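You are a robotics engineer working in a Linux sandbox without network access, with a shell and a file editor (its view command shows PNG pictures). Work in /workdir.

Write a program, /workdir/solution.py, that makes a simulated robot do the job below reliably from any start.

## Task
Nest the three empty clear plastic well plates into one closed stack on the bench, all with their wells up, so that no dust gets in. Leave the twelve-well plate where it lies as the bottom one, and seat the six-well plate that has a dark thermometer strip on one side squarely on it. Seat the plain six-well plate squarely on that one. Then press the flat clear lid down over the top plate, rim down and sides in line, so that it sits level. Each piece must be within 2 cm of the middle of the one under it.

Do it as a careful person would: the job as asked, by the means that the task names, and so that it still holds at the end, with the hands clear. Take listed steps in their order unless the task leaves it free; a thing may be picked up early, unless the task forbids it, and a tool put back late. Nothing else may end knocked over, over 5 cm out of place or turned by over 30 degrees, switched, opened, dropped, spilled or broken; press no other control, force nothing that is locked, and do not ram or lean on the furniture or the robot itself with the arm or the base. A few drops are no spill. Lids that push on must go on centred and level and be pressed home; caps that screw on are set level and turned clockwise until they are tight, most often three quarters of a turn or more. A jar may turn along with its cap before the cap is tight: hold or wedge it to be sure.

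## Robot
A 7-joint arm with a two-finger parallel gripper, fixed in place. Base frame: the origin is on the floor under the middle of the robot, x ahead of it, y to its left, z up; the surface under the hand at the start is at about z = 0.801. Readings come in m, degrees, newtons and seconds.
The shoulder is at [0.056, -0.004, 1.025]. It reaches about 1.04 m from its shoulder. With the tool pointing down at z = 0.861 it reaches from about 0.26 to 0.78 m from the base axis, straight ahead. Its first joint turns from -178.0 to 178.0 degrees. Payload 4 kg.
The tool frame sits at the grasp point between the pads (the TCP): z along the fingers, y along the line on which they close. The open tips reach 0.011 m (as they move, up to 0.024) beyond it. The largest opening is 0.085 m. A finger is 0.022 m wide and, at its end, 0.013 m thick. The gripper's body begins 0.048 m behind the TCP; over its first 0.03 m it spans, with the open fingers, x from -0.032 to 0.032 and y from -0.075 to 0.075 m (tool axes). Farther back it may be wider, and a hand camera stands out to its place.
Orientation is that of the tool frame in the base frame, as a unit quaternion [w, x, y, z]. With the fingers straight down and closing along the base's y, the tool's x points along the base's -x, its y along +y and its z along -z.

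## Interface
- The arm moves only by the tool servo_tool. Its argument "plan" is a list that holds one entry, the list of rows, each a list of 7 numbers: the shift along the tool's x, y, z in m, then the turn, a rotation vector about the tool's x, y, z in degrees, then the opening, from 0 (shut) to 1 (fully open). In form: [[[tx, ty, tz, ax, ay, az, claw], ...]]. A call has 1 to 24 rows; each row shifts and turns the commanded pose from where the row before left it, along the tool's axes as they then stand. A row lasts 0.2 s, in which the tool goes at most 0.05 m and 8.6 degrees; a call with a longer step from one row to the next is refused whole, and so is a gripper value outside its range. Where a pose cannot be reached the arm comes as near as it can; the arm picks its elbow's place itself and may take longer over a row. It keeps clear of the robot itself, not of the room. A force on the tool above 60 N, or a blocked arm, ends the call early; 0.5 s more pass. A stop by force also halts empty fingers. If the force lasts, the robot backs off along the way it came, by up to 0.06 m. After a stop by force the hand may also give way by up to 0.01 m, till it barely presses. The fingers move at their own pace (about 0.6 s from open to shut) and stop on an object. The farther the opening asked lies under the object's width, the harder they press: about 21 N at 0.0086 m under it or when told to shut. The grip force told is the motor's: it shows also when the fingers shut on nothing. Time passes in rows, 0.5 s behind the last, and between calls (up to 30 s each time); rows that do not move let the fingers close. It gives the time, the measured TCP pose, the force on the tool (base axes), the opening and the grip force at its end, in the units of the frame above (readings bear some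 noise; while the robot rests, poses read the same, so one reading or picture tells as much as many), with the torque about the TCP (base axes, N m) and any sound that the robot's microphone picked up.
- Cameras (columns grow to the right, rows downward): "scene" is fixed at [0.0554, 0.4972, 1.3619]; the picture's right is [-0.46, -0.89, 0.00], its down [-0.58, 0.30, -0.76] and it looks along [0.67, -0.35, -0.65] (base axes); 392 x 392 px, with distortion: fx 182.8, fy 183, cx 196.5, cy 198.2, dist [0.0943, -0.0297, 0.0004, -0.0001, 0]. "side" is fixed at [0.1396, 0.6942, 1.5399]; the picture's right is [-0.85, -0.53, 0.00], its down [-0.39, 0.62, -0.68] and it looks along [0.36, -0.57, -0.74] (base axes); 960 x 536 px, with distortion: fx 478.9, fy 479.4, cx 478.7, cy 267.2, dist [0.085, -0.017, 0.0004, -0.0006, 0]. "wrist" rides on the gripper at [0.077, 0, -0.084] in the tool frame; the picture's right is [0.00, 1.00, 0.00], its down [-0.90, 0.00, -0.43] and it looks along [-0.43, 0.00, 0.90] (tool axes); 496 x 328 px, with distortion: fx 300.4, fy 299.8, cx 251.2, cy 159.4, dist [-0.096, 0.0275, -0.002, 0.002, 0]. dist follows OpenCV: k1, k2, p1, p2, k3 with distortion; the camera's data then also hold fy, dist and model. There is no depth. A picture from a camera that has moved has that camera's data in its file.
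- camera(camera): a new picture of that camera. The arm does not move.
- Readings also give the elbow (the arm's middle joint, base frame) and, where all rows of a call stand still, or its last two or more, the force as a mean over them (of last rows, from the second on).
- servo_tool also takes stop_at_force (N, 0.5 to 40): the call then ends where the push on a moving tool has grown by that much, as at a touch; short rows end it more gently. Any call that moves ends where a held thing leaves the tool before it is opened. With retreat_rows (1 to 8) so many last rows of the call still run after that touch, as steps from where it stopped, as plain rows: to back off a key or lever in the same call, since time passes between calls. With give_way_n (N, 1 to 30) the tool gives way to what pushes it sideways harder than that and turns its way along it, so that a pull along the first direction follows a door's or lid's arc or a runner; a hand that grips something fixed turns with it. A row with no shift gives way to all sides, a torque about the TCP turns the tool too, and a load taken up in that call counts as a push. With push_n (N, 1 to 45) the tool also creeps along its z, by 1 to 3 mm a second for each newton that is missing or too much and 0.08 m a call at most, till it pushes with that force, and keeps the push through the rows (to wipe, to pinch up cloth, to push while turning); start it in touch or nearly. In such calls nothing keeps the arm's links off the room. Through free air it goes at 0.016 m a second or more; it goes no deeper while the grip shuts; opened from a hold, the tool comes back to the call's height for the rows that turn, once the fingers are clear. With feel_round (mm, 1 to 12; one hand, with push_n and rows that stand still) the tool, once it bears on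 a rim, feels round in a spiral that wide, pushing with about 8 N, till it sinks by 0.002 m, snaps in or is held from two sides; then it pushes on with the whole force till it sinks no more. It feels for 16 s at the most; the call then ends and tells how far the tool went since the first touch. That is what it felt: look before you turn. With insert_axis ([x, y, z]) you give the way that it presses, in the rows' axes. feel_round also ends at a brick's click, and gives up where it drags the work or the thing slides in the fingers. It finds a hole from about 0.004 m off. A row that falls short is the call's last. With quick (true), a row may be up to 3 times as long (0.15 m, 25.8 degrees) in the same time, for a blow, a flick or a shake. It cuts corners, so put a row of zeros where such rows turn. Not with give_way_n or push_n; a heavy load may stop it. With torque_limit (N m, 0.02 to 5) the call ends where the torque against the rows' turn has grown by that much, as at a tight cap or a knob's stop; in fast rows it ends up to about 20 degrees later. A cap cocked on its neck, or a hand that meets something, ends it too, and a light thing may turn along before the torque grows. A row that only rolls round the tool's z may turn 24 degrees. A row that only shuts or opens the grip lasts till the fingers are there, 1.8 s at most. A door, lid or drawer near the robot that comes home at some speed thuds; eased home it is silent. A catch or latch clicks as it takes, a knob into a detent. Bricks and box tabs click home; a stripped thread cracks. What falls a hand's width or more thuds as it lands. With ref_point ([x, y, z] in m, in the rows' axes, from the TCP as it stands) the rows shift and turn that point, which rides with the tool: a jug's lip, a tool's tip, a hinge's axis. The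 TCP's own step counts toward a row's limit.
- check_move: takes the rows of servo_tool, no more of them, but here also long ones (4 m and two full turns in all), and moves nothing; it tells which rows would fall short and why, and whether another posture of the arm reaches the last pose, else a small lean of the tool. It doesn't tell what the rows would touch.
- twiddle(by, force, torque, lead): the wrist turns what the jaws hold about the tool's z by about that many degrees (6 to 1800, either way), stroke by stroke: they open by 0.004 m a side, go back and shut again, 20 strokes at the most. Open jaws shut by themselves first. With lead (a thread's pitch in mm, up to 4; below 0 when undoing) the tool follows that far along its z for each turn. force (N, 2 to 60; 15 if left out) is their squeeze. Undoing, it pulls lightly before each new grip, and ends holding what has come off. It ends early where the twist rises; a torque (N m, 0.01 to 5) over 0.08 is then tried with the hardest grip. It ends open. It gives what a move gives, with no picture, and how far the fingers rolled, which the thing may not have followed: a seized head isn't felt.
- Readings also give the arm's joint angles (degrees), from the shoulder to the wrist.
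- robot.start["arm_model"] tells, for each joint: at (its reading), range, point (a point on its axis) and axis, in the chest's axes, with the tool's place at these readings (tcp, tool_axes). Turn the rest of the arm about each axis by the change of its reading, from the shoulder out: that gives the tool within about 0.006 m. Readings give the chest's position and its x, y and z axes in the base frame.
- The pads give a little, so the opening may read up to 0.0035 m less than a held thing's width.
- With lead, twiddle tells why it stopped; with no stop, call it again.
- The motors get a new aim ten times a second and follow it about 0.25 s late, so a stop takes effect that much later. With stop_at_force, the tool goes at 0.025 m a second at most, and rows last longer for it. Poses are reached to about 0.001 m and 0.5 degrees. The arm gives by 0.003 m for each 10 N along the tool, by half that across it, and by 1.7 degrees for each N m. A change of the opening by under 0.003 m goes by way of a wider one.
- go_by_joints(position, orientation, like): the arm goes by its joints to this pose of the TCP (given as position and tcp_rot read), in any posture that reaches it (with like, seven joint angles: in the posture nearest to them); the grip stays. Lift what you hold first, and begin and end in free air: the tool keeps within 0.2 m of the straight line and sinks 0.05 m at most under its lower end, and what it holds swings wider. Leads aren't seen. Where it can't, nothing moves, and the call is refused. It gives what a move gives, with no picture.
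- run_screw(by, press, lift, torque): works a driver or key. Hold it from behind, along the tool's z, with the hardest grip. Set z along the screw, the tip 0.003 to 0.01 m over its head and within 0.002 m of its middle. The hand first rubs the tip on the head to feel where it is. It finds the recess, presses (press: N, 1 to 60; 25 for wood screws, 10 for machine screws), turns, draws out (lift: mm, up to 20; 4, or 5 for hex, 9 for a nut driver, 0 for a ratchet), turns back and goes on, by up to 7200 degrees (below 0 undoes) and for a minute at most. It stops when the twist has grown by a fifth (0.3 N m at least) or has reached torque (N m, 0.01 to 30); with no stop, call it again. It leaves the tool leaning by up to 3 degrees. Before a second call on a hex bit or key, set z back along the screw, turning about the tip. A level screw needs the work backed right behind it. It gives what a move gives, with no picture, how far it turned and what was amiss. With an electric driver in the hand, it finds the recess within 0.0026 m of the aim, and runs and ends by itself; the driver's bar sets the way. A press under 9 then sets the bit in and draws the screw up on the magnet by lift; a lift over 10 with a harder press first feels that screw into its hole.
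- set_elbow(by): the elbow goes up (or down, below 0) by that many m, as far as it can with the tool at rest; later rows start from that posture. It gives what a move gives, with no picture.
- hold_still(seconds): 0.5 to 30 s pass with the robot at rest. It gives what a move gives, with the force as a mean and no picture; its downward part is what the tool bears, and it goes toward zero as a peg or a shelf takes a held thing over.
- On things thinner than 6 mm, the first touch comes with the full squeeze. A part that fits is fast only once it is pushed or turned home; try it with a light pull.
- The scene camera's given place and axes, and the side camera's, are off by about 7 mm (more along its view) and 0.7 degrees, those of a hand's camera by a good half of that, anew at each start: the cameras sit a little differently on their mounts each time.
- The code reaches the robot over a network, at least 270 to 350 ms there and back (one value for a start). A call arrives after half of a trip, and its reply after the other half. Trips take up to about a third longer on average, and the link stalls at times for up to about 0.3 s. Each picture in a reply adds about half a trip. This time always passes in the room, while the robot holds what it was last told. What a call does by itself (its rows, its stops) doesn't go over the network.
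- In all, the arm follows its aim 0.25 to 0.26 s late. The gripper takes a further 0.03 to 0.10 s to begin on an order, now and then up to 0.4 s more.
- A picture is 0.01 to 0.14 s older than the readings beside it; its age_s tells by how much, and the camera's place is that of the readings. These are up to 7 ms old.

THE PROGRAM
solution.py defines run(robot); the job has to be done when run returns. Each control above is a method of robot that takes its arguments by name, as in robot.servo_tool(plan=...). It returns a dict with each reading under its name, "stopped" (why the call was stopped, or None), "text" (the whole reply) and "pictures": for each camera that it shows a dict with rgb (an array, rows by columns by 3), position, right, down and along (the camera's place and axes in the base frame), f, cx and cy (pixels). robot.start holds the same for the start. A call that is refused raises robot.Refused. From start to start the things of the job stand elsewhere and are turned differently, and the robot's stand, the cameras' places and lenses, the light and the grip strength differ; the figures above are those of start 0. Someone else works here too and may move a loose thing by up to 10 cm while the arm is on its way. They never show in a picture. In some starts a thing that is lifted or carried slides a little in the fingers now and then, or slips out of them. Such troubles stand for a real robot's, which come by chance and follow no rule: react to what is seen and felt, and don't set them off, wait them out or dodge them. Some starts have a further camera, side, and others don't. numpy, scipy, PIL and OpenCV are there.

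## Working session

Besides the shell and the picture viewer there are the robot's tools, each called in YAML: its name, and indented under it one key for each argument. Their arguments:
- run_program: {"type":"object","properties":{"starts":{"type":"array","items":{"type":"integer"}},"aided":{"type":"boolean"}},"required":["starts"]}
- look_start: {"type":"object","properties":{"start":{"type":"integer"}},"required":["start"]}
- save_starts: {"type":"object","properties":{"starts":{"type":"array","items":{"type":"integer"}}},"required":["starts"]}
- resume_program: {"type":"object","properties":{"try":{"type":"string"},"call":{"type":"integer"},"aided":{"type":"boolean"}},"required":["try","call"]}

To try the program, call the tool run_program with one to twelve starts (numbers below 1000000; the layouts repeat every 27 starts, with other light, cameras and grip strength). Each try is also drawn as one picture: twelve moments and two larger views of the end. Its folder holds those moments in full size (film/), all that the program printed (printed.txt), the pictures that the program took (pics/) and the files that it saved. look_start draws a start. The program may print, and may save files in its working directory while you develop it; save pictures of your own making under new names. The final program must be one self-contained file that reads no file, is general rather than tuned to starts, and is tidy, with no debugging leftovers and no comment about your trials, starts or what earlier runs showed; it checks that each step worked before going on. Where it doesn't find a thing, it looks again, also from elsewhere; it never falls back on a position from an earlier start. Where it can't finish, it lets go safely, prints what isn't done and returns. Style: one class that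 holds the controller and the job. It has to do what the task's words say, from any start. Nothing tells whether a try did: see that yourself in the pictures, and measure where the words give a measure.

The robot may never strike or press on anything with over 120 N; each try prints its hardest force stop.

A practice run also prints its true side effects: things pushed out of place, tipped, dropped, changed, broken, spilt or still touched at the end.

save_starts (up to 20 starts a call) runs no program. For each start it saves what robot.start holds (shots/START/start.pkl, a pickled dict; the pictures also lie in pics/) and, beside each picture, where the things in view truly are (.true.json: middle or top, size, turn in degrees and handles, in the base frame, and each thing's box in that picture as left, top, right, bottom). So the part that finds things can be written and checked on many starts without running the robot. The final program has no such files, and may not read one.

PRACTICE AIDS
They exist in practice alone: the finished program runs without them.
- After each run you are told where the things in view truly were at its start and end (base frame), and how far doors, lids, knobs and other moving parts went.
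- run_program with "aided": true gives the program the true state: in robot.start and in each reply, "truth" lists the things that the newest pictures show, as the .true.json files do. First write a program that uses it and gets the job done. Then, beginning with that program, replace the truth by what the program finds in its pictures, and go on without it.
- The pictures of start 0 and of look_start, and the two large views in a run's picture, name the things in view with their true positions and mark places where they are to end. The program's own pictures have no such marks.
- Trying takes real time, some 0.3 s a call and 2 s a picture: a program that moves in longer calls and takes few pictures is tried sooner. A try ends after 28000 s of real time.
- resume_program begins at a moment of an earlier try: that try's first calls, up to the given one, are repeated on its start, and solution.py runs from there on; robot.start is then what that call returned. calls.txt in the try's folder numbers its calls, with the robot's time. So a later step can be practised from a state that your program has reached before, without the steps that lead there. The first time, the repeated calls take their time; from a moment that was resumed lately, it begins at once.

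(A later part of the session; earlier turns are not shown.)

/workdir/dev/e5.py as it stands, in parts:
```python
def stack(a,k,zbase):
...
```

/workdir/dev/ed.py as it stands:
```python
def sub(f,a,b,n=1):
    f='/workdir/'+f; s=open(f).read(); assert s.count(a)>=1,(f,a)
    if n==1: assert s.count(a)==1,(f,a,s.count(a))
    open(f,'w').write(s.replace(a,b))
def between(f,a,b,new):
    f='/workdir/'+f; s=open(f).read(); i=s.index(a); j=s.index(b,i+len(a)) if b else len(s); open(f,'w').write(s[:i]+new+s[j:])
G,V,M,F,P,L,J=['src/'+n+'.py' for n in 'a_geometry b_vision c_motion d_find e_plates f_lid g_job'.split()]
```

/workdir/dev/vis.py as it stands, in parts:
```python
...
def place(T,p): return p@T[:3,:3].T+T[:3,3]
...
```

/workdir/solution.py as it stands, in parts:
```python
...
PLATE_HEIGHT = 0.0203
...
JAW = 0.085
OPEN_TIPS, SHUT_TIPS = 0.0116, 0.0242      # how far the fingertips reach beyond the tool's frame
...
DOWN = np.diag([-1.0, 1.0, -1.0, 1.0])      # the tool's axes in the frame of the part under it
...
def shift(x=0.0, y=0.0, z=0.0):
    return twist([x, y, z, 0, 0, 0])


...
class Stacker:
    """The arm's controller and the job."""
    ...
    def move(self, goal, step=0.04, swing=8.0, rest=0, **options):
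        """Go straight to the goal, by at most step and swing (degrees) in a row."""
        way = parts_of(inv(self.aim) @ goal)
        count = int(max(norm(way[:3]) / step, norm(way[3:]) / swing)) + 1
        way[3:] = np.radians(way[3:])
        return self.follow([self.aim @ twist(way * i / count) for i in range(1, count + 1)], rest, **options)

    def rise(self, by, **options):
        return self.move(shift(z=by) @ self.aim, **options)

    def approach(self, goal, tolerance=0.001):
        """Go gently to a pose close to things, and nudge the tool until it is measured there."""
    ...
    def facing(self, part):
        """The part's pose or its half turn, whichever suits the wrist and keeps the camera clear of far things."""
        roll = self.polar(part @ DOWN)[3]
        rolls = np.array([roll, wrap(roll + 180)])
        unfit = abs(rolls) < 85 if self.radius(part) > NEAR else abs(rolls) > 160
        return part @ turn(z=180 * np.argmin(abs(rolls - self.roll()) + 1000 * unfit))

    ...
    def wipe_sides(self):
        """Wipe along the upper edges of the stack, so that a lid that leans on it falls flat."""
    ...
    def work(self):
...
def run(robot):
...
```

```bash
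cd /workdir; cat src/c_motion.py src/d_find.py
```

```text
class Stacker:
    """The arm's controller and the job."""

    def __init__(self, robot):
        self.robot = robot
        self.now = robot.start
        self.aim = self.tool()
        self.opening = JAW
        self.shoulder = (np.array(self.now['chest position']) + self.now['arm_model']['point'][1])[:2]
        self.mount = inv(self.aim) @ make_view(robot.start['pictures']['wrist'], np.zeros(6)).pose
        self.mount_error = np.zeros(6)
        self.views = deque(maxlen=12)
        self.stations = cycle(self.survey_spots())
        self.hints = []             # (likeness, name, pose) from wide views, not yet looked at closely
        self.place = {}             # the last known pose of each part
        self.plain_darkness = 0.2   # how much of a strip the six-well plate taken for the plain one has shown
        self.stack = ['twelve']
        self.held, self.grasp = None, None      # the part in the hand, and its pose in the tool's frame
        self.upset = None           # a part that may not lie flat after a mishap
        self.corners = cycle((0, 180))          # the corner of the stack at which a plate is hooked in

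    # ---- moving ----

    def tool(self):
        """The measured pose of the tool."""
        w, x, y, z = self.now['tcp_rot']
        return twist([*self.now['position'], *Rotation.from_quat([x, y, z, w]).as_rotvec()])

    def force(self):
        return np.array(self.now.get('mean force', self.now['wrist_force']))

    def follow(self, poses, rest=0, **options):
        """Take the tool through the poses, one row each. Tells whether it met a force stop."""
        poses = list(poses)
        poses += [poses[-1] if poses else self.aim] * rest
        for first in range(0, len(poses), 24):
            rows = []
            for pose in poses[first:first + 24]:
                rows.append([*parts_of(inv(self.aim) @ pose).tolist(), self.opening / JAW])
                self.aim = pose
            self.now = self.robot.servo_tool(plan=[rows], **options)
            stop = self.now['stopped']
            miss = parts_of(inv(self.aim) @ self.tool())
            short = (norm(miss[:3]) > 0.015 or norm(miss[3:]) > 3) and norm(self.force()) < 4
            if stop or short or 'push_n' in options:
                self.aim = self.tool()
            if stop and ('left the tool' in stop or 'stop_at_force' not in options):
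                raise RuntimeError(f'the move was stopped: {stop}')
            if stop:
                return True
            if short and 'push_n' not in options:
                print('SHORT', miss, self.now['joint angles'])  #D
                raise RuntimeError('the arm fell short of a pose')
        return False

    def move(self, goal, step=0.04, swing=8.0, rest=0, **options):
        """Go straight to the goal, by at most step and swing (degrees) in a row."""
        way = parts_of(inv(self.aim) @ goal)
        count = int(max(norm(way[:3]) / step, norm(way[3:]) / swing)) + 1
        way[3:] = np.radians(way[3:])
        return self.follow([self.aim @ twist(way * i / count) for i in range(1, count + 1)], rest, **options)

    def rise(self, by, **options):
        return self.move(shift(z=by) @ self.aim, **options)

    def approach(self, goal, tolerance=0.001):
        """Go gently to a pose close to things, and nudge the tool until it is measured there."""
        if self.move(goal, step=0.01, swing=4, rest=2, stop_at_force=4):
            raise RuntimeError('the hand met something on its way')
        for _ in range(6):
            miss = parts_of(inv(self.tool()) @ goal)
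            if norm(miss[:2]) < tolerance and abs(miss[2]) < 0.001 and norm(miss[3:]) < 0.3:
                return
            self.move(self.aim @ twist([*0.6 * miss[:3], *np.radians(0.5 * miss[3:])]), rest=2)

    def set_jaws(self, opening):
        self.opening = opening
        self.follow([], rest=2)

    def press(self, newtons, poses=(), rest=5):
        """Push straight down with this force while going through the poses."""
        self.follow(poses, rest, push_n=newtons, insert_axis=(-self.aim[2, :3]).tolist())
        self.aim = shift(z=-0.0003 * self.force()[2]) @ self.aim

    def polar(self, pose):
        """A tool pose as radius and bearing from the shoulder, height, wrist roll and lean."""
        x, y = pose[:2, 3] - self.shoulder
        bearing, yaw = np.degrees(np.arctan2(y, x)), heading(pose)
        lean = parts_of(DOWN @ turn(z=-yaw) @ pose)[3:]
        return np.array([np.hypot(x, y), bearing, pose[2, 3], wrap(yaw - bearing + 180), *lean])

    def from_polar(self, radius, bearing, z, roll, *lean):
        above = shift(*self.shoulder) @ turn(z=bearing) @ shift(radius, 0, z)
        return above @ turn(z=roll - 180) @ DOWN @ turn(*lean)

    def roll(self):
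        """The wrist's roll, counted on as its joint does; at 0 the camera stands out away from the robot."""
        joint = self.now['joint angles'][6]
        return joint + wrap(self.polar(self.aim)[3] - joint)

    def travel(self, goal, height=0.91):
        """Go to the goal in a line above the things on the bench; the camera swings outwards only near the robot."""
        start, end = self.polar(self.aim), self.polar(goal)
        start[3] = self.roll()
        if abs(end[3]) > 172 and end[3] * start[3] < 0:
            end[3] -= np.sign(end[3]) * 360
        stops = np.array([start, end])
        if apart(self.aim, goal) > 0.03 or abs(end[3] - start[3]) > 10:
            way = np.linspace(start, end, 5)
            line = np.linspace(*(complex(*(pose[:2, 3] - self.shoulder)) for pose in (self.aim, goal)), 5)
            way[:, 0], way[:, 1] = np.clip(abs(line), 0.27, max(REACH - 0.015, end[0] * (tilt(goal) > 3))), np.angle(line, True)
            way[:, 2] = np.linspace(max(start[2], height), max(end[2], height), 5)
            if abs(end[3] - start[3]) > 10 and abs(np.linspace(start[3], end[3])).min() < 85:
                if way[:, 0].min() > NEAR:
                    way[2, 0] = NEAR
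                inner = np.flatnonzero(way[:, 0] <= NEAR)
                way = np.insert(way, inner[0], way[inner[0]], axis=0)
                way[:, 3] = np.interp(range(6), [inner[0], inner[-1] + 1], [start[3], end[3]])
            stops = np.vstack([start, way, end])
        radius, bearing = stops[:, 0], np.radians(stops[:, 1])
        stops[:, :4] = np.c_[radius * np.cos(bearing), radius * np.sin(bearing), stops[:, 2], stops[:, 1] + stops[:, 3] - 180]
        poses = []
        for a, b in zip(stops, stops[1:]):
            count = int(np.ceil(max(norm((b - a)[:3]) / 0.045, (abs(b - a)[3] + norm((b - a)[4:])) / 8.2) - 1e-3))
            poses += [shift(*self.shoulder) @ shift(*v[:3]) @ turn(z=v[3]) @ DOWN @ turn(*v[4:])
                      for v in np.linspace(a, b, count + 1)[1:]]
        self.follow(poses, rest=2)
        if abs(self.now['joint angles'][2]) > 40:
            self.now = self.robot.set_elbow(by=0.4)
        if self.now['joint angles'][5] < 15: print('   WRIST', self.now['time'], self.now['joint angles'])  #D

    def radius(self, pose):
        return norm(pose[:2, 3] - self.shoulder)

    def facing(self, part):
        """The part's pose or its half turn, whichever suits the wrist and keeps the camera clear of far things."""
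        roll = self.polar(part @ DOWN)[3]
        rolls = np.array([roll, wrap(roll + 180)])
        unfit = abs(rolls) < 85 if self.radius(part) > NEAR else abs(rolls) > 160
        return part @ turn(z=180 * np.argmin(abs(rolls - self.roll()) + 1000 * unfit))

    # ---- finding ----

    def view(self):
        self.views.append(make_view(self.robot.camera(camera='wrist')['pictures']['wrist'], self.mount_error))
        return self.views[-1]

    def survey_spots(self):
        """Three different rounds over all of the bench that the arm can reach, as radius, bearing and height."""
        for offset, farther, lower in ((0, 0, 0), (0.5, 0.05, 0.03), (-0.25, -0.05, 0.02)):
            for bearing in np.arange(55, -60, -27) + 27 * offset:
                yield 0.39 + farther, bearing, 1.03 - lower
            for bearing in np.arange(-64, 70, 18) + 18 * offset:
                yield 0.64 + farther, bearing, 0.965 - lower

    def wide_view(self, radius, bearing, z):
        """Look at a spot on the bench from above and from the robot's side."""
        near = np.clip(radius - 0.02, 0.33, 0.59)
        lean = 20 - np.degrees(np.arctan2(radius - near + 0.075, z + 0.08 - BENCH))
        self.travel(self.from_polar(near, bearing, z, np.copysign(168, self.roll()), 0, lean, 0))
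        return self.view()

    def height_of(self, name):
        return BENCH + NEST_RISE * (self.stack.index(name) if name in self.stack else 0)

    def others(self, name):
        """The places that other parts take up; for a stacked plate, those of the parts away from the stack."""
        poses = [pose for other, pose in self.place.items() if other not in (name, self.held)]
        return [pose for pose in poses if name not in self.stack or not overlap(pose, self.place.get(name, np.eye(4)))]

    def sightings(self, view, name, near):
        """Where a view shows such a part, as (likeness, pose) pairs, best first."""
        z = self.height_of(name)
        if not self.mount_error.any():
            found = spot_freely(view, name, [shift(z=z + error) for error in span(0.007, 0.007)])
            return [(fit, level(pose, z)) for fit, pose in found]
        found = spot(view, name, z, self.others(name))
        upset = name == self.upset and apart(near, self.place.get(name, near)) < 0.2
        for planes in ([near], resting_planes(near)):
            if upset and not (found and found[0][0] > 0.5):
                found += [item for item in spot_freely(view, name, planes) if self.may_rest(name, item[1])]
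                found.sort(key=itemgetter(0), reverse=True)
        return found

    def may_rest(self, name, pose):
        """Whether a loose part can lie so, rather than it being a sight of one of the others."""
        clash = any(overlap(pose, other, height=np.inf if name == 'lid' else 0.005) for other in self.others(name))
        return not clash and carry(pose, EDGES[name][:, :3])[:, 2].min() > BENCH - 0.005

    def take_hints(self, view, wanted):
        """Note what a wide view shows of the wanted part and of those not yet seen."""
        names = [name for name in TITLES if name == wanted or name not in self.place]
        if 'strip' in names and 'plain' in names:
            names.remove('plain')
        for name in names:
            for fit, pose in spot(view, name, self.height_of(name), self.others(name)):
                if fit > 0.2 and self.radius(pose) < 0.88:
                    self.hints.append((fit, name, pose))
        plates = [pose for fit, name, pose in self.hints if name != 'lid' and fit > 0.35]
        self.hints = [hint for hint in self.hints if hint[1] != 'lid' or all(apart(hint[2], p) > 0.04 for p in plates)]

    def best_hints(self, name, least):
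        while True:
            hints = [hint for hint in self.hints if EDGES[hint[1]] is EDGES[name] and hint[0] > least
                     and abs(hint[2][2, 3] - self.height_of(name)) < 0.005]
            if not hints:
                return
            pose = max(hints, key=itemgetter(0))[2]
            self.hints = [hint for hint in self.hints if EDGES[hint[1]] is not EDGES[name] or apart(hint[2], pose) > 0.03]
            yield pose

    def seen_about(self, name, pose):
        """Where a wide view of a place shows such a part."""
        view = self.wide_view(*self.polar(pose @ DOWN)[:2], 1.0)
        return [seen for fit, seen in self.sightings(view, name, pose)[:2] if fit > 0.27 and apart(seen, pose) < 0.25]

    def guesses(self, name):
        """Where a part may be: where it was last seen, near there, or anywhere on the bench."""
        if name in self.place:
            yield self.place[name]
            yield from self.seen_about(name, self.place[name])
        if self.held and self.pinching():
            self.let_go()
            self.find(name)
            raise RuntimeError('the plate had to be set down to look for the stack')
        for count, station in enumerate(islice(self.stations, 39)):
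            yield from self.best_hints(name, 0.3)
            for faint in self.best_hints(name, 0.2) if count >= 13 else ():
                yield from self.seen_about(name, faint)
            self.take_hints(self.wide_view(*station), name)

    def look_over(self, pose, aside=(0, 0)):
        """A close view of a part; one that is out of reach is seen from the robot's side."""
        goal = level(pose, pose[2, 3]) @ shift(*aside, 0.085) @ DOWN
        radius, bearing, z, roll = self.polar(goal)[:4]
        if radius > REACH + 0.02:
            roll = np.copysign(165, self.roll())
        self.travel(self.from_polar(min(radius, REACH - 0.01), bearing, z, roll, 0, 0, 0))
        return self.view()

    def known(self, name, pose):
        return name in self.place and apart(pose, self.place[name]) < 0.02

    def inspect(self, name, guess):
        """The pose of such a part at or near the guess, measured from right over it, or None."""
        misses = 0
        for _ in range(5):
            guess = self.facing(guess)
            found = self.sightings(self.look_over(guess, (-0.03 * misses, 0)), name, guess)
            print('   inspect', name, *['%.2f %s t%.0f' % (f, xy(p), tilt(p)) for f, p in found[:1]])  #D
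            if not found or found[0][0] < (0.22 if name in self.stack and self.known(name, found[0][1]) else 0.38):
                if misses or not found or found[0][0] < 0.18:
                    return None
                misses += 1
                continue
            rivals = [pose for fit, pose in found if fit > 0.8 * found[0][0] and not overlap(pose, found[0][1])]
            pose = min([found[0][1], *rivals], key=lambda pose: apart(pose, guess))
            pose = pose @ turn(z=180 * (pose[:2, 0] @ guess[:2, 0] < 0))
            if apart(pose, guess) < 0.02 and abs(wrap(heading(pose) - heading(guess))) < 10:
                return pose
            guess = pose
        return None

    def strip_darkness(self, pose):
        """How plainly a six-well plate shows the strip on a long side: up to 0.4, and 0.15 with a side unseen."""
        def signs_in(view):
            seen = locate(view, SIX_WELLS, pose, 0.003, 0.02)
            return strip_signs(view, seen) if likeness(view, 'strip', seen) > 0.28 else np.zeros((2, 2))

        signs = np.array([[[0.15, 0.3]] * 2, *map(signs_in, self.views)])
        for aside in (0.08, -0.08, 0.12, -0.12):
            darkness, sight = np.average(signs[..., 0], 0, signs[..., 1], returned=True)
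            print('   strip', darkness, sight)  #D
            if darkness.max() > 0.3 or (darkness[int(aside > 0)] < 0.1 and sight[int(aside > 0)] > 2):
                continue
            goal = self.polar(pose @ shift(0, aside, 0.09) @ DOWN)
            goal[0] = min(goal[0], max(self.radius(pose) - 0.01, NEAR), REACH - 0.015)
            if abs(aside) > 0.1:
                self.wide_view(*goal[:2], 0.97)
            else:
                self.travel(self.from_polar(*goal))
                self.view()
            signs = np.vstack([signs, [signs_in(self.views[-1])]])
        return np.average(signs[..., 0], 0, signs[..., 1]).max()

    def bears_strip(self, pose):
        """Whether a six-well plate is the one with the strip; if not, it is noted as the plain one."""
        last_view, over = self.views[-1], self.aim
        darkness = self.strip_darkness(pose)
        if darkness > np.clip(self.plain_darkness + 0.06, 0.11, 0.25):
            if self.views[-1] is not last_view:
                self.travel(over)
                self.view()
            return True
        if 'plain' in self.place and self.plain_darkness > darkness + 0.06:
            self.hints.append((1.0, 'strip', self.place['plain']))
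        self.place['plain'], self.plain_darkness = pose, darkness
        return False

    def find(self, name):
        for guess in self.guesses(name):
            pose = self.inspect(name, guess)
            if pose is None:
                continue
            self.hints = [hint for hint in self.hints if not overlap(hint[2], pose)]
            unsure = name == 'strip' and name not in self.stack and pose[2, 3] < BENCH + 0.002
            if unsure and not self.known(name, pose) and not self.bears_strip(pose):
                continue
            self.place[name] = pose
            if name in self.stack:
                self.place.update({member: level(pose, self.height_of(member)) for member in self.stack})
            return pose
        raise LookupError(f'the {TITLES[name]} was not found')

    def calibrate(self, name):
        """Learn how the camera sits on the hand from four views of a plate."""
        pose, views = self.find(name), []
        radius, bearing = self.polar(pose @ DOWN)[:2]
        side = 1 if self.roll() > 0 else -1
        for roll, x, y, z in ((-15, 0, 0, 0.89), (45, 0.02, -0.04, 0.91), (105, 0, 0.04, 0.93), (165, 0, 0, 0.89)):
            self.travel(self.from_polar(radius, bearing, z, side * roll, 0, 0, 0) @ shift(x, y), height=0.89)
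            views.append(self.view())
        error, pose = calibrate(views, EDGES[name], pose)
        print('   cal', error[:3] * 1e3, np.degrees(error[3:]), np.array([score(view, EDGES[name], pose) for view in views]))  #D
        if min(score(view, EDGES[name], pose) for view in views) < 0.35:
            raise RuntimeError(f'the views of the {TITLES[name]} do not agree')
        self.mount_error, self.place[name] = error, pose
        self.views.clear()
```

```bash
cd /workdir; cat src/e_plates.py; cat dev/dbg.py; diff runs/044_start28/solution.py runs/045_start28/solution.py
```

```text
    # ---- handling ----

    def measure_grasp(self, view):
        """Bring the held part's pose in the hand up to date."""
        tool, edges = view.pose @ inv(self.mount @ twist(self.mount_error)), EDGES[self.held]
        pose = locate_freely(view, edges, tool @ self.grasp)
        if score(view, edges, pose) < 0.5:
            pose = max(pose, locate_askew(view, edges, tool @ self.grasp), key=lambda pose: score(view, edges, pose))
        print('   grasp %.2f' % score(view, edges, pose), parts_of(DOWN @ inv(tool) @ pose) * [1e3, 1e3, 1e3, 1, 1, 1])  #D
        if score(view, edges, pose) < 0.36:
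            raise RuntimeError(f'the {TITLES[self.held]} is not where it should be in the hand')
        self.grasp = inv(tool) @ pose
        if tilt(self.grasp) > 10:
            raise RuntimeError(f'the {TITLES[self.held]} has tipped in the hand')

    def slide(self, name, pose, way, distance):
        """Slide a part over the bench, with the shut fingertips on its top."""
        top = pose @ shift(z=LID_HEIGHT if name == 'lid' else PLATE_HEIGHT)
        radius, bearing, z = self.polar(top @ DOWN)[:3]
        lean = np.degrees(np.arcsin(max(radius - REACH + 0.02, 0) / 0.3))
        self.opening = 0.0
        self.travel(self.from_polar(radius, bearing, z + 0.03, np.copysign(168, self.roll()), 0, -lean, 0)
                    @ shift(z=-SHUT_TIPS), height=0.88)
        if not self.rise(BENCH - 0.035 - pose[2, 3], step=0.003, stop_at_force=2):
            raise RuntimeError(f'the fingers did not meet the {TITLES[name]}')
        self.press(4)
        steps = [shift(*way * length / norm(way)) for length in np.arange(0, distance, 0.005)]
        self.press(4, [step @ self.aim for step in steps], rest=0)
        self.log('slid')  #D
        self.place[name] = level(steps[-1] @ pose, BENCH)
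        self.rise(0.03, step=0.01)
        self.opening = JAW

    def find_in_reach(self, name):
        """Find a part; draw it closer if it lies too far off, and the lid away from what is in the hand's way."""
        for _ in range(5):
            pose, stack = self.find(name), self.place['twelve']
            beyond = self.radius(pose) - REACH
            if beyond > 0:
                goal = stack[:2, 3] if name == 'lid' else self.shoulder
                self.slide(name, pose, goal - pose[:2, 3], min(1.3 * beyond + 0.045, 0.115))
            elif name == 'lid' and tilt(pose) > 4:
                self.slide(name, pose, pose[:2, 2], 0.06)
            elif name == 'lid' and overlap(pose @ turn(z=90), stack, 0.018):
                self.slide(name, pose, (pose - stack)[:2, 3], 0.06)
            else:
                return pose
        raise RuntimeError(f'the {TITLES[name]} does not lie where it can be picked up')

    def take_plate(self, name, pose):
        """Pinch the wall between the plate's two middle wells."""
        self.set_jaws(0.026)
        self.approach(pose @ shift(z=0.052) @ DOWN)
        if self.move(self.aim @ shift(z=0.021), step=0.005, stop_at_force=4):
            raise RuntimeError('the fingers did not go into the wells')
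        self.set_jaws(0.0155)
        self.set_jaws(0.0)
        if not self.pinching():
            raise RuntimeError('the fingers missed the plate')
        self.held, self.grasp = name, inv(self.tool()) @ pose
        print('   pinch %.2f' % (self.grasp[2, 3] * 1e3))  #D
        self.measure_grasp(self.view())

    def bring_out(self, name):
        """Draw the held plate towards the robot, out from under anything that overhangs it, and lift it."""
        radius, bearing, z, *turns = self.polar(self.aim)
        goal = self.from_polar(radius - np.clip(radius - 0.6, 0, 0.035), bearing, z + 0.0015, *turns)
        if not any(overlap(goal @ self.grasp, other, 0.008) for other in self.others(name)):
            self.move(goal, step=0.005, stop_at_force=2.5)
            self.place[name] = shift(z=-0.0015) @ self.aim @ self.grasp
        self.rise(0.008, step=0.004)
        if radius > self.radius(self.place['twelve']) + 0.1:
            self.travel(self.from_polar(radius - 0.11, bearing, 0.91, turns[0], 0, 0, 0))

    def pinching(self):
        return 0.009 < self.now['gripper_width'] < 0.017

    def seat_plate(self):
        """Hook one corner of the held plate's skirt over the stack and lay the plate down, first its long side
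        and then all of it. A brisk pull keeps the hook snug meanwhile."""
        def tipped(roll, pitch, x, y, z=0.0):
            corner = shift(0.062, 0.041, PLATE_HEIGHT - NEST_RISE)
            plate = base @ shift(x, y, NEST_RISE + z) @ corner @ turn(-roll, pitch) @ inv(corner)
            return plate @ inv(self.grasp @ swap)

        hooked = (3, 1.7, 0.003, 0.003)
        laying = ((3, 1.7, 0.0012, 0.0012), (3, 1.7, -0.0005, -0.0005), (3, 0, -0.004, -0.001), (0, 0, -0.0045, -0.0045))
        for _ in range(6):
            swap = turn(z=next(self.corners))
            base = self.find(self.stack[-1]) @ swap
            self.measure_grasp(self.views[-1])
            self.approach(tipped(*hooked, 0.006))
            offset, seated = self.aim @ inv(tipped(*hooked, 0.006)), tipped(0, 0, 0, 0)
            if not self.move(offset @ tipped(*hooked), step=0.003, rest=1, stop_at_force=4):
                self.follow([offset @ tipped(*stage) for stage in laying], rest=1)
                self.press(5, rest=6)
                self.log('press', seated)  #D
                if -0.002 < self.tool()[2, 3] - seated[2, 3] < 0.001:
                    self.move(shift(*(seated - self.tool())[:2, 3]) @ self.aim, step=0.002)
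                    self.place[self.held] = base @ swap @ shift(z=NEST_RISE)
                    return
            self.move(shift(z=0.015) @ seated, step=0.005)
        raise RuntimeError(f'the {TITLES[self.held]} did not drop into its seat')

    def release_plate(self):
        self.move(self.tool())
        self.held = None
        self.set_jaws(0.026)
        self.move(self.aim @ shift(z=-0.025), step=0.008)
        self.opening = JAW

    def check_seat(self, name):
        """See that a plate lies level and square in its seat on the stack."""
        self.set_jaws(JAW)
        view, under = self.look_over(self.place[name]), self.stack[-1]
        base = locate(view, EDGES[under], self.place[under], 0.006, 0.04)
        pose = locate_freely(view, EDGES[name], base @ shift(z=NEST_RISE))
        miss = parts_of(inv(base @ shift(z=NEST_RISE)) @ pose)
        print('   misfit %.2f %.2f' % (score(view, EDGES[under], base), score(view, EDGES[name], pose)), miss * [1e3, 1e3, 1e3, 1, 1, 1])  #D
        self.place[under], self.place[name] = base, pose
        if score(view, EDGES[name], pose) < 0.36 or norm(miss[:2]) > 0.0015 or miss[2] > 0.0014 or norm(miss[3:]) > 0.7:
            raise RuntimeError(f'the {TITLES[name]} is not seated')
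        self.place[name] = level(pose, base[2, 3] + NEST_RISE)

    def add_plate(self, name):
        self.take_plate(name, self.find_in_reach(name))
        self.bring_out(name)
        self.seat_plate()
        self.release_plate()
        self.check_seat(name)



import pickle, time
np.set_printoptions(suppress=True,precision=2,linewidth=170)
NAMES={'six-well plate with thermometer strip':'strip','twelve-well plate':'twelve','six-well plate':'plain','well plate lid':'lid'}
class Spy:
    def __init__(s,r): s.r=r; s.start=r.start; s.Refused=r.Refused; s.truth={}; s.n=0; s.calls=0; s.tag='v'; s.note(r.start)
    def note(s,x):
        t=x.get('truth') or []
        for y in (t.get('things',[]) if isinstance(t,dict) else t):
            if y['name'] in NAMES: s.truth[NAMES[y['name']]]=y
        if 'position' in x: s.last=x
        return x
    def camera(s,camera):
        x=s.note(s.r.camera(camera=camera)); s.calls+=1
        if camera=='wrist':
            pickle.dump(dict(x['pictures'][camera],truth=dict(s.truth),seen=[NAMES[y['name']] for y in (x.get('truth') or []) if y['name'] in NAMES] if isinstance(x.get('truth'),list) else None,tcp=s.last['position'],rot=s.last['tcp_rot'],w=s.last['gripper_width']),open(f'{s.n:03d}_{s.tag}.pkl','wb')); s.n+=1
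        return x
    def __getattr__(s,k):
        def f(**kw):
            s.calls+=1; return s.note(getattr(s.r,k)(**kw))
        return f
def tpose(t): return shift(*t['centre'][:2],t['foot_top_z'][0])@turn(z=t['yaw'])
def xy(T): return np.array([T[0,3]*1000,T[1,3]*1000,T[2,3]*1000,heading(T)]).round(1)
def log(s,tag,ref=None):
    ref=s.aim if ref is None else ref; d=parts_of(DOWN@inv(ref)@s.tool()@DOWN)*[1e3,1e3,1e3,1,1,1]; R=(ref@DOWN)[:3,:3]
    print('%5.0f %-8s'%(s.now['time'],tag),d.round(1),'F',(s.force()@R).round(1),'M',(np.array(s.now['moment'])@R).round(2),'w %.1f'%(s.now['gripper_width']*1e3),'STOP' if s.now['stopped'] else '',*[s.now[k] for k in s.now if 'sound' in k or 'heard' in k])
def told(s,*names):
    t=s.robot.truth
    print('      TRUE',*['%s %s %s t%s %s'%(n,np.round(np.array(t[n]['centre'])*1e3).astype(int),t[n]['yaw'],t[n]['tilt'],t[n]['foot_top_z']) for n in names if n in t])
def snap(s,tag):
    st=dict(call=s.robot.calls,mount=s.mount,mount_error=s.mount_error,place=s.place,stack=s.stack,upset=s.upset,held=s.held,grasp=s.grasp,aim=s.aim,opening=s.opening,shoulder=s.shoulder,hints=s.hints)
    pickle.dump(st,open('snap_%s.st'%tag,'wb')); print('SNAP',tag,s.robot.calls)
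def restore(robot):
    import base64
    st=pickle.loads(base64.b64decode(STATE)); r=Spy(robot); r.calls=st.pop('call'); s=Stacker.__new__(Stacker); s.__dict__.update(st)
    s.robot=r; s.now=r.hold_still(seconds=0.5); s.views=deque(maxlen=12); s.stations=cycle(s.survey_spots()); s.corners=cycle((0,180)); s.upset=st.get("upset"); s.plain_darkness=.2; return s
try: Stacker.log=log; Stacker.told=told; Stacker.snap=snap
except NameError: pass
615a616
>         upset = name == self.upset and apart(near, self.place.get(name, near)) < 0.2
617c618
<             if name == self.upset and not (found and found[0][0] > 0.5):
---
>             if upset and not (found and found[0][0] > 0.5):
648a650,654
>     def seen_about(self, name, pose):
>         """Where a wide view of a place shows such a part."""
>         view = self.wide_view(*self.polar(pose @ DOWN)[:2], 1.0)
>         return [seen for fit, seen in self.sightings(view, name, pose)[:2] if fit > 0.27 and apart(seen, pose) < 0.25]
> 
653,654c659
<             view = self.wide_view(*self.polar(self.place[name] @ DOWN)[:2], 1.0)
<             yield from (pose for fit, pose in self.sightings(view, name, self.place[name])[:2] if fit > 0.25)
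---
>             yield from self.seen_about(name, self.place[name])
660c665,667
<             yield from self.best_hints(name, 0.3 if count < 13 else 0.2)
---
>             yield from self.best_hints(name, 0.3)
>             for faint in self.best_hints(name, 0.2) if count >= 13 else ():
>                 yield from self.seen_about(name, faint)
782c789
<         self.travel(self.from_polar(radius, bearing, z + 0.02, np.copysign(168, self.roll()), 0, -lean, 0)
---
>         self.travel(self.from_polar(radius, bearing, z + 0.03, np.copysign(168, self.roll()), 0, -lean, 0)
784c791
<         if not self.rise(-0.025, step=0.003, stop_at_force=2):
---
>         if not self.rise(BENCH - 0.035 - pose[2, 3], step=0.003, stop_at_force=2):
805c812
<                 self.slide(name, pose, (pose - stack)[:2, 3], 0.04)
---
>                 self.slide(name, pose, (pose - stack)[:2, 3], 0.06)
998,1000c1005,1007
<     def brush_top(self):
<         """Brush outwards over the edges of the stack, so that a lid that leans on them falls flat."""
<         middle = self.facing(self.place[self.stack[-1]]) @ shift(z=PLATE_HEIGHT + 0.0025 + SHUT_TIPS) @ DOWN
---
>     def wipe_sides(self):
>         """Wipe along the upper edges of the stack, so that a lid that leans on it falls flat."""
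>         top = self.facing(self.place[self.stack[-1]]) @ shift(z=0.007 + SHUT_TIPS)
1002,1005c1009,1013
<         for x, y in ((0, 0.075), (0, -0.075), (0.095, 0), (-0.095, 0)):
<             self.approach(middle)
<             self.move(self.aim @ shift(x, y), step=0.005, stop_at_force=4)
<             self.rise(0.02)
---
>         for x, y, way in ((0, 0.062, (0.11, 0)), (-0.081, 0, (0, 0.09)), (0, -0.062, (-0.11, 0)), (0.081, 0, (0, -0.09))):
>             self.move(top @ shift(x, y, 0.035) @ shift(*way) @ DOWN)
>             self.rise(-0.035, step=0.005, stop_at_force=2)
>             self.move(top @ shift(x, y) @ inv(shift(*way)) @ DOWN, step=0.005, stop_at_force=3)
>             self.rise(0.035)
1014c1022
<                 self.brush_top()
---
>                 self.wipe_sides()
```

```bash
cd /workdir; cp -r src src_bak5; grep -n -A12 "def brush_top" runs/044_start28/solution.py; cat dev/g9.py; cat runs/044_start28/printed.txt | tail -80
```

```text
998:    def brush_top(self):
999-        """Brush outwards over the edges of the stack, so that a lid that leans on them falls flat."""
1000-        middle = self.facing(self.place[self.stack[-1]]) @ shift(z=PLATE_HEIGHT + 0.0025 + SHUT_TIPS) @ DOWN
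1001-        self.opening = 0.0
1002-        for x, y in ((0, 0.075), (0, -0.075), (0.095, 0), (-0.095, 0)):
1003-            self.approach(middle)
1004-            self.move(self.aim @ shift(x, y), step=0.005, stop_at_force=4)
1005-            self.rise(0.02)
1006-        self.opening = JAW
1007-
1008-    def add_lid(self, name):
1009-        near = self.upset and not self.held and name in self.place and apart(self.place[name], self.place['twelve']) < 0.15
1010-        if near and self.press_top() > 0.001:
def run(robot):
    s=Stacker(Spy(robot)); s.attempt(s.calibrate,'twelve')
    rng=np.random.default_rng(int(s.place['twelve'][0,3]*1e3))
    for name in ('strip','plain'):
        s.attempt(s.add_plate,name); s.stack.append(name); s.upset=None
    print('== plates',s.now['time']); s.snap('plates')
    orig=s.lay_lid; left=[2]
    def lay():
        orig()
        if left[0]:
            left[0]-=1; top=s.place['plain']; a=heading(top)+90*s.free_sides(top)[1]
            f=shift(*top[:3,3])@turn(z=a); s.opening=0.0
            up=inv(f)@s.facing(top)@DOWN
            y=rng.uniform(-.025,.025); s.travel(f@shift(-.06,y,.08)@up); s.move(f@shift(-.06,y,SHUT_TIPS+.0245)@up,step=.01)
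            s.move(f@shift(rng.uniform(.005,.02),y,SHUT_TIPS+.0245)@up,step=.005); s.rise(.04); s.opening=JAW
            print('STAGED PUSH'); raise RuntimeError('pushed')
    s.lay_lid=lay
    try: s.attempt(s.add_lid,'lid'); print('== lid',s.now['time'])
    except LookupError as e: print('GAVE UP',e)
    s.view(); s.told(*TITLES)
   grasp 0.64 [  1.64   2.04 -18.73   1.18   0.19  -0.56]
  218 on       [ 0.9 -0.2 -3.   0.1  0.   0.1] F [-0.1 -0.1  0.1] M [ 0.01  0.01 -0.03] w 86.4 
  224 rolled   [-0.8  0.2  2.7  0.1 -0.1 -0.4] F [ 0.8 -0.6  2.8] M [-0.11 -0.03 -0.02] w 85.2 
STAGED PUSH
Trying again: pushed.
   at 240.2 [210.3 252.  925.4   7.3] 0.0001
      TRUE strip [204 238 828] -173.0 t0 [0.818, 0.838] plain [204 237 846] -173.0 t0 [0.836, 0.857] lid [213 308 832] 2.0 t42 [0.8, 0.865]
   inspect plain 0.76 [204.1 237.6 836.    7.4] t0
   proud -0.2 
   inspect lid 0.34 [ 205.5  347.9  805.9 -167.5] t3
   inspect lid 0.17 [314.  296.2 845.7 -66.1] t19
   inspect lid 0.58 [208.5 334.  821.6  14.1] t8
   inspect lid 0.64 [208.  334.3 810.9  12.1] t20
  351 slid     [-0.   0.  -0.1  0.  -0.  -0. ] F [ 0.6  0.7 -0.2] M [-0.01  0.   -0.02] w 0.0 
   inspect lid 0.51 [208.8 330.2 800.   12.8] t0
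   inspect lid 0.58 [209.5 331.5 806.1  12. ] t10
Trying again: the fingers did not meet the lid.
   at 374.9 [208.7 332.7 834.5  54.6] 0.0
      TRUE strip [206 245 828] -170.0 t0 [0.818, 0.838] plain [206 245 846] -170.0 t0 [0.836, 0.857] lid [212 334 805] 10.0 t0 [0.8, 0.81]
   inspect plain 0.83 [206.  245.6 836.   10. ] t0
   proud -0.1 
   inspect lid 0.95 [211.5 333.9 800.    9.5] t0
  454 slid     [-0.  -0.   0.9 -0.   0.   0. ] F [-0.9 -2.   3. ] M [ 0.02 -0.02 -0.01] w 0.0 
   inspect lid 1.01 [213.8 352.9 800.    9.5] t0
  470 slid     [ 0.   0.   1.5 -0.   0.   0. ] F [-0.8  0.2  4.9] M [0.01 0.08 0.01] w 0.0 
   inspect lid 1.01 [216.5 369.1 800.    9.5] t0
  486 slid     [ 0.  -0.   1.1  0.   0.  -0. ] F [ 0.2 -0.8  3.7] M [-0.02  0.02  0.01] w 0.0 
   inspect lid 1.05 [218.4 385.8 800.    9.6] t0
   tips 2.3 2.5 F 11.8 w 86.0
   inspect plain 0.78 [206.  245.4 836.   10. ] t0
   grasp 0.62 [  0.98   2.02 -18.99   0.86   0.74  -0.39]
  524 on       [ 0.5  0.6 -2.9 -0.   0.   0.1] F [ 0.2 -0.2  1.6] M [-0.08  0.12  0.01] w 86.0 
  529 rolled   [ 0.9 -0.5  1.4 -0.3  0.1 -0.1] F [ 0.  -1.4  6. ] M [-0.19 -0.02 -0.05] w 85.3 
STAGED PUSH
Trying again: pushed.
   at 545.9 [187.5 258.2 926.3  10.1] 0.0001
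      TRUE strip [206 245 828] -170.0 t0 [0.818, 0.838] plain [206 245 846] -170.0 t0 [0.836, 0.857] lid [221 317 832] 4.0 t42 [0.8, 0.865]
   inspect plain 0.79 [205.8 245.5 836.   10. ] t0
   proud -0.1 
   inspect lid 0.14 [352.4 218.8 816.7 174.3] t20
   inspect lid 0.44 [215.  342.9 816.2  10.5] t2
  658 slid     [ 0.  -0.  -0.1 -0.   0.   0. ] F [ 0.1  0.4 -0.3] M [-0.02  0.07 -0.  ] w 0.2 
   inspect lid 0.30 [ 189.3  397.8  829.5 -175.1] t23
   inspect lid 0.31 [188.2 398.4 838.7   6.7] t7
   inspect lid 0.24 [773.7 203.2 808.7 135.3] t4
   inspect lid 0.07 [675.5 159.8 836.4  42.9] t2
Trying again: the move was stopped: stopped in row 15: the arm was blocked (hand on something outside); the commanded pose is now the measured one.
   at 782.5 [428.3 542.7 939.   37.7] 0.0846
      TRUE strip [206 252 828] -169.0 t0 [0.818, 0.838] plain [206 252 846] -169.0 t0 [0.836, 0.857] lid [217 327 832] 7.0 t42 [0.8, 0.865]
SHORT [-0.   -0.   -0.01  1.72  1.42 -0.23] [28.8, 9.4, -33.3, 120.8, 6.3, 53.6, 124.5]
Trying again: the arm fell short of a pose.
   at 787.9 [209.  243.2 935.8  10.2] 0.0846
      TRUE strip [206 252 828] -169.0 t0 [0.818, 0.838] plain [206 252 846] -169.0 t0 [0.836, 0.857] lid [217 327 832] 7.0 t42 [0.8, 0.865]
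   inspect plain 0.84 [205.5 252.2 836.   10.6] t0
   proud -0.2 
   inspect lid 0.64 [215.  344.8 805.9  12.5] t12
   inspect lid 0.55 [215.1 349.4 811.6  13. ] t20
Trying again: the fingers did not meet the lid.
   at 857.9 [212.9 352.6 838.   54.6] 0.0
      TRUE strip [206 262 828] -167.0 t0 [0.818, 0.838] plain [206 262 846] -167.0 t0 [0.836, 0.857] lid [212 356 805] 13.0 t0 [0.8, 0.81]
   inspect plain 0.82 [206.4 262.  836.   13. ] t0
   proud -0.0 
   inspect lid 0.97 [212.  356.  800.   12.7] t0
  928 slid     [-0.  -0.   0.9  0.   0.  -0. ] F [-1.1  0.2  3. ] M [0.02 0.02 0.02] w 0.0 
   inspect lid 1.03 [213.8 374.7 800.   12.7] t0
  945 slid     [-0.   0.   1.3 -0.  -0.   0. ] F [-0.4 -0.1  4.2] M [ 0.03  0.04 -0.01] w 0.0 
   inspect lid 1.06 [215.4 394.7 800.   12.4] t0
   tips 2.7 2.3 F 19.2 w 86.1
   inspect plain 0.79 [206.5 261.7 836.   12.8] t0
   grasp 0.74 [  1.67   0.56 -15.66   0.35   0.55  -0.23]
  991 on       [-0.8 -0.3  0.3 -0.3  0.2 -0.2] F [-0.2 -0.2  2.3] M [-0.09  0.07  0.  ] w 86.1 
  997 rolled   [ 0.8 -0.6  1.9 -0.6 -0.2 -0. ] F [-0.7 -5.   7. ] M [-0.36  0.    0.02] w 85.4 
      TRUE lid [208 275 861] 12.0 t7 [0.847, 0.874] plain [207 261 846] -167.0 t0 [0.836, 0.857]
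   inspect plain 0.79 [206.4 261.6 836.   12.8] t0
   inspect plain 0.70 [204.8 260.8 836.   13.1] t0
   proud 1.9 
   proud 1.6 
      TRUE lid [205 260 854] 13.0 t0 [0.849, 0.859] plain [206 261 846] -167.0 t0 [0.836, 0.857]
== lid 1046.6
      TRUE twelve [206 261 810] 13.0 t0 [0.8, 0.82] strip [206 261 828] -167.0 t0 [0.818, 0.838] plain [206 261 846] -167.0 t0 [0.836, 0.857] lid [205 260 854] 13.0 t0 [0.849, 0.859]
```

```bash
cd /workdir; python - <<'E'
exec(open('dev/ed.py').read())
between(L,'    def wipe_sides','    def add_lid','''    def brush_top(self):
        """Brush outwards over the edges of the stack, so that a lid that leans on them falls flat."""
        middle = self.facing(self.place[self.stack[-1]]) @ shift(z=PLATE_HEIGHT + 0.0025 + SHUT_TIPS) @ DOWN
        self.opening = 0.0
        for x, y in ((0, 0.075), (0, -0.075), (0.095, 0), (-0.095, 0)):
            self.approach(middle)
            self.move(self.aim @ shift(x, y), step=0.005, stop_at_force=4)
            self.rise(0.02)
        self.opening = JAW

''')
sub(L,'self.wipe_sides()','self.brush_top()')
E
cat > dev/final.sh <<'E'
#!/bin/bash
cd /workdir; python - <<'P'
import glob,re
text=''.join(open(f).read() for f in sorted(glob.glob('src/[a-h]_*.py')))
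text=''.join(l for l in text.splitlines(True) if not l.rstrip().endswith('#D'))
open('solution.py','w').write(text.rstrip('\n')+'\n\n\ndef run(robot):\n    Stacker(robot).work()\n')
P
python -m py_compile solution.py; wc solution.py; python -m pyflakes solution.py 2>/dev/null; awk 'length>125' solution.py | wc -l; grep -n "print(" solution.py
E
chmod +x dev/final.sh; dev/final.sh
```

```text
 1070  6795 54679 solution.py
3
1047:                print(f'Trying again: {trouble}.')
1060:            print('The stack is closed.')
1063:            print(f'Not finished, since {trouble}. Not on the stack: {missing}.')
```

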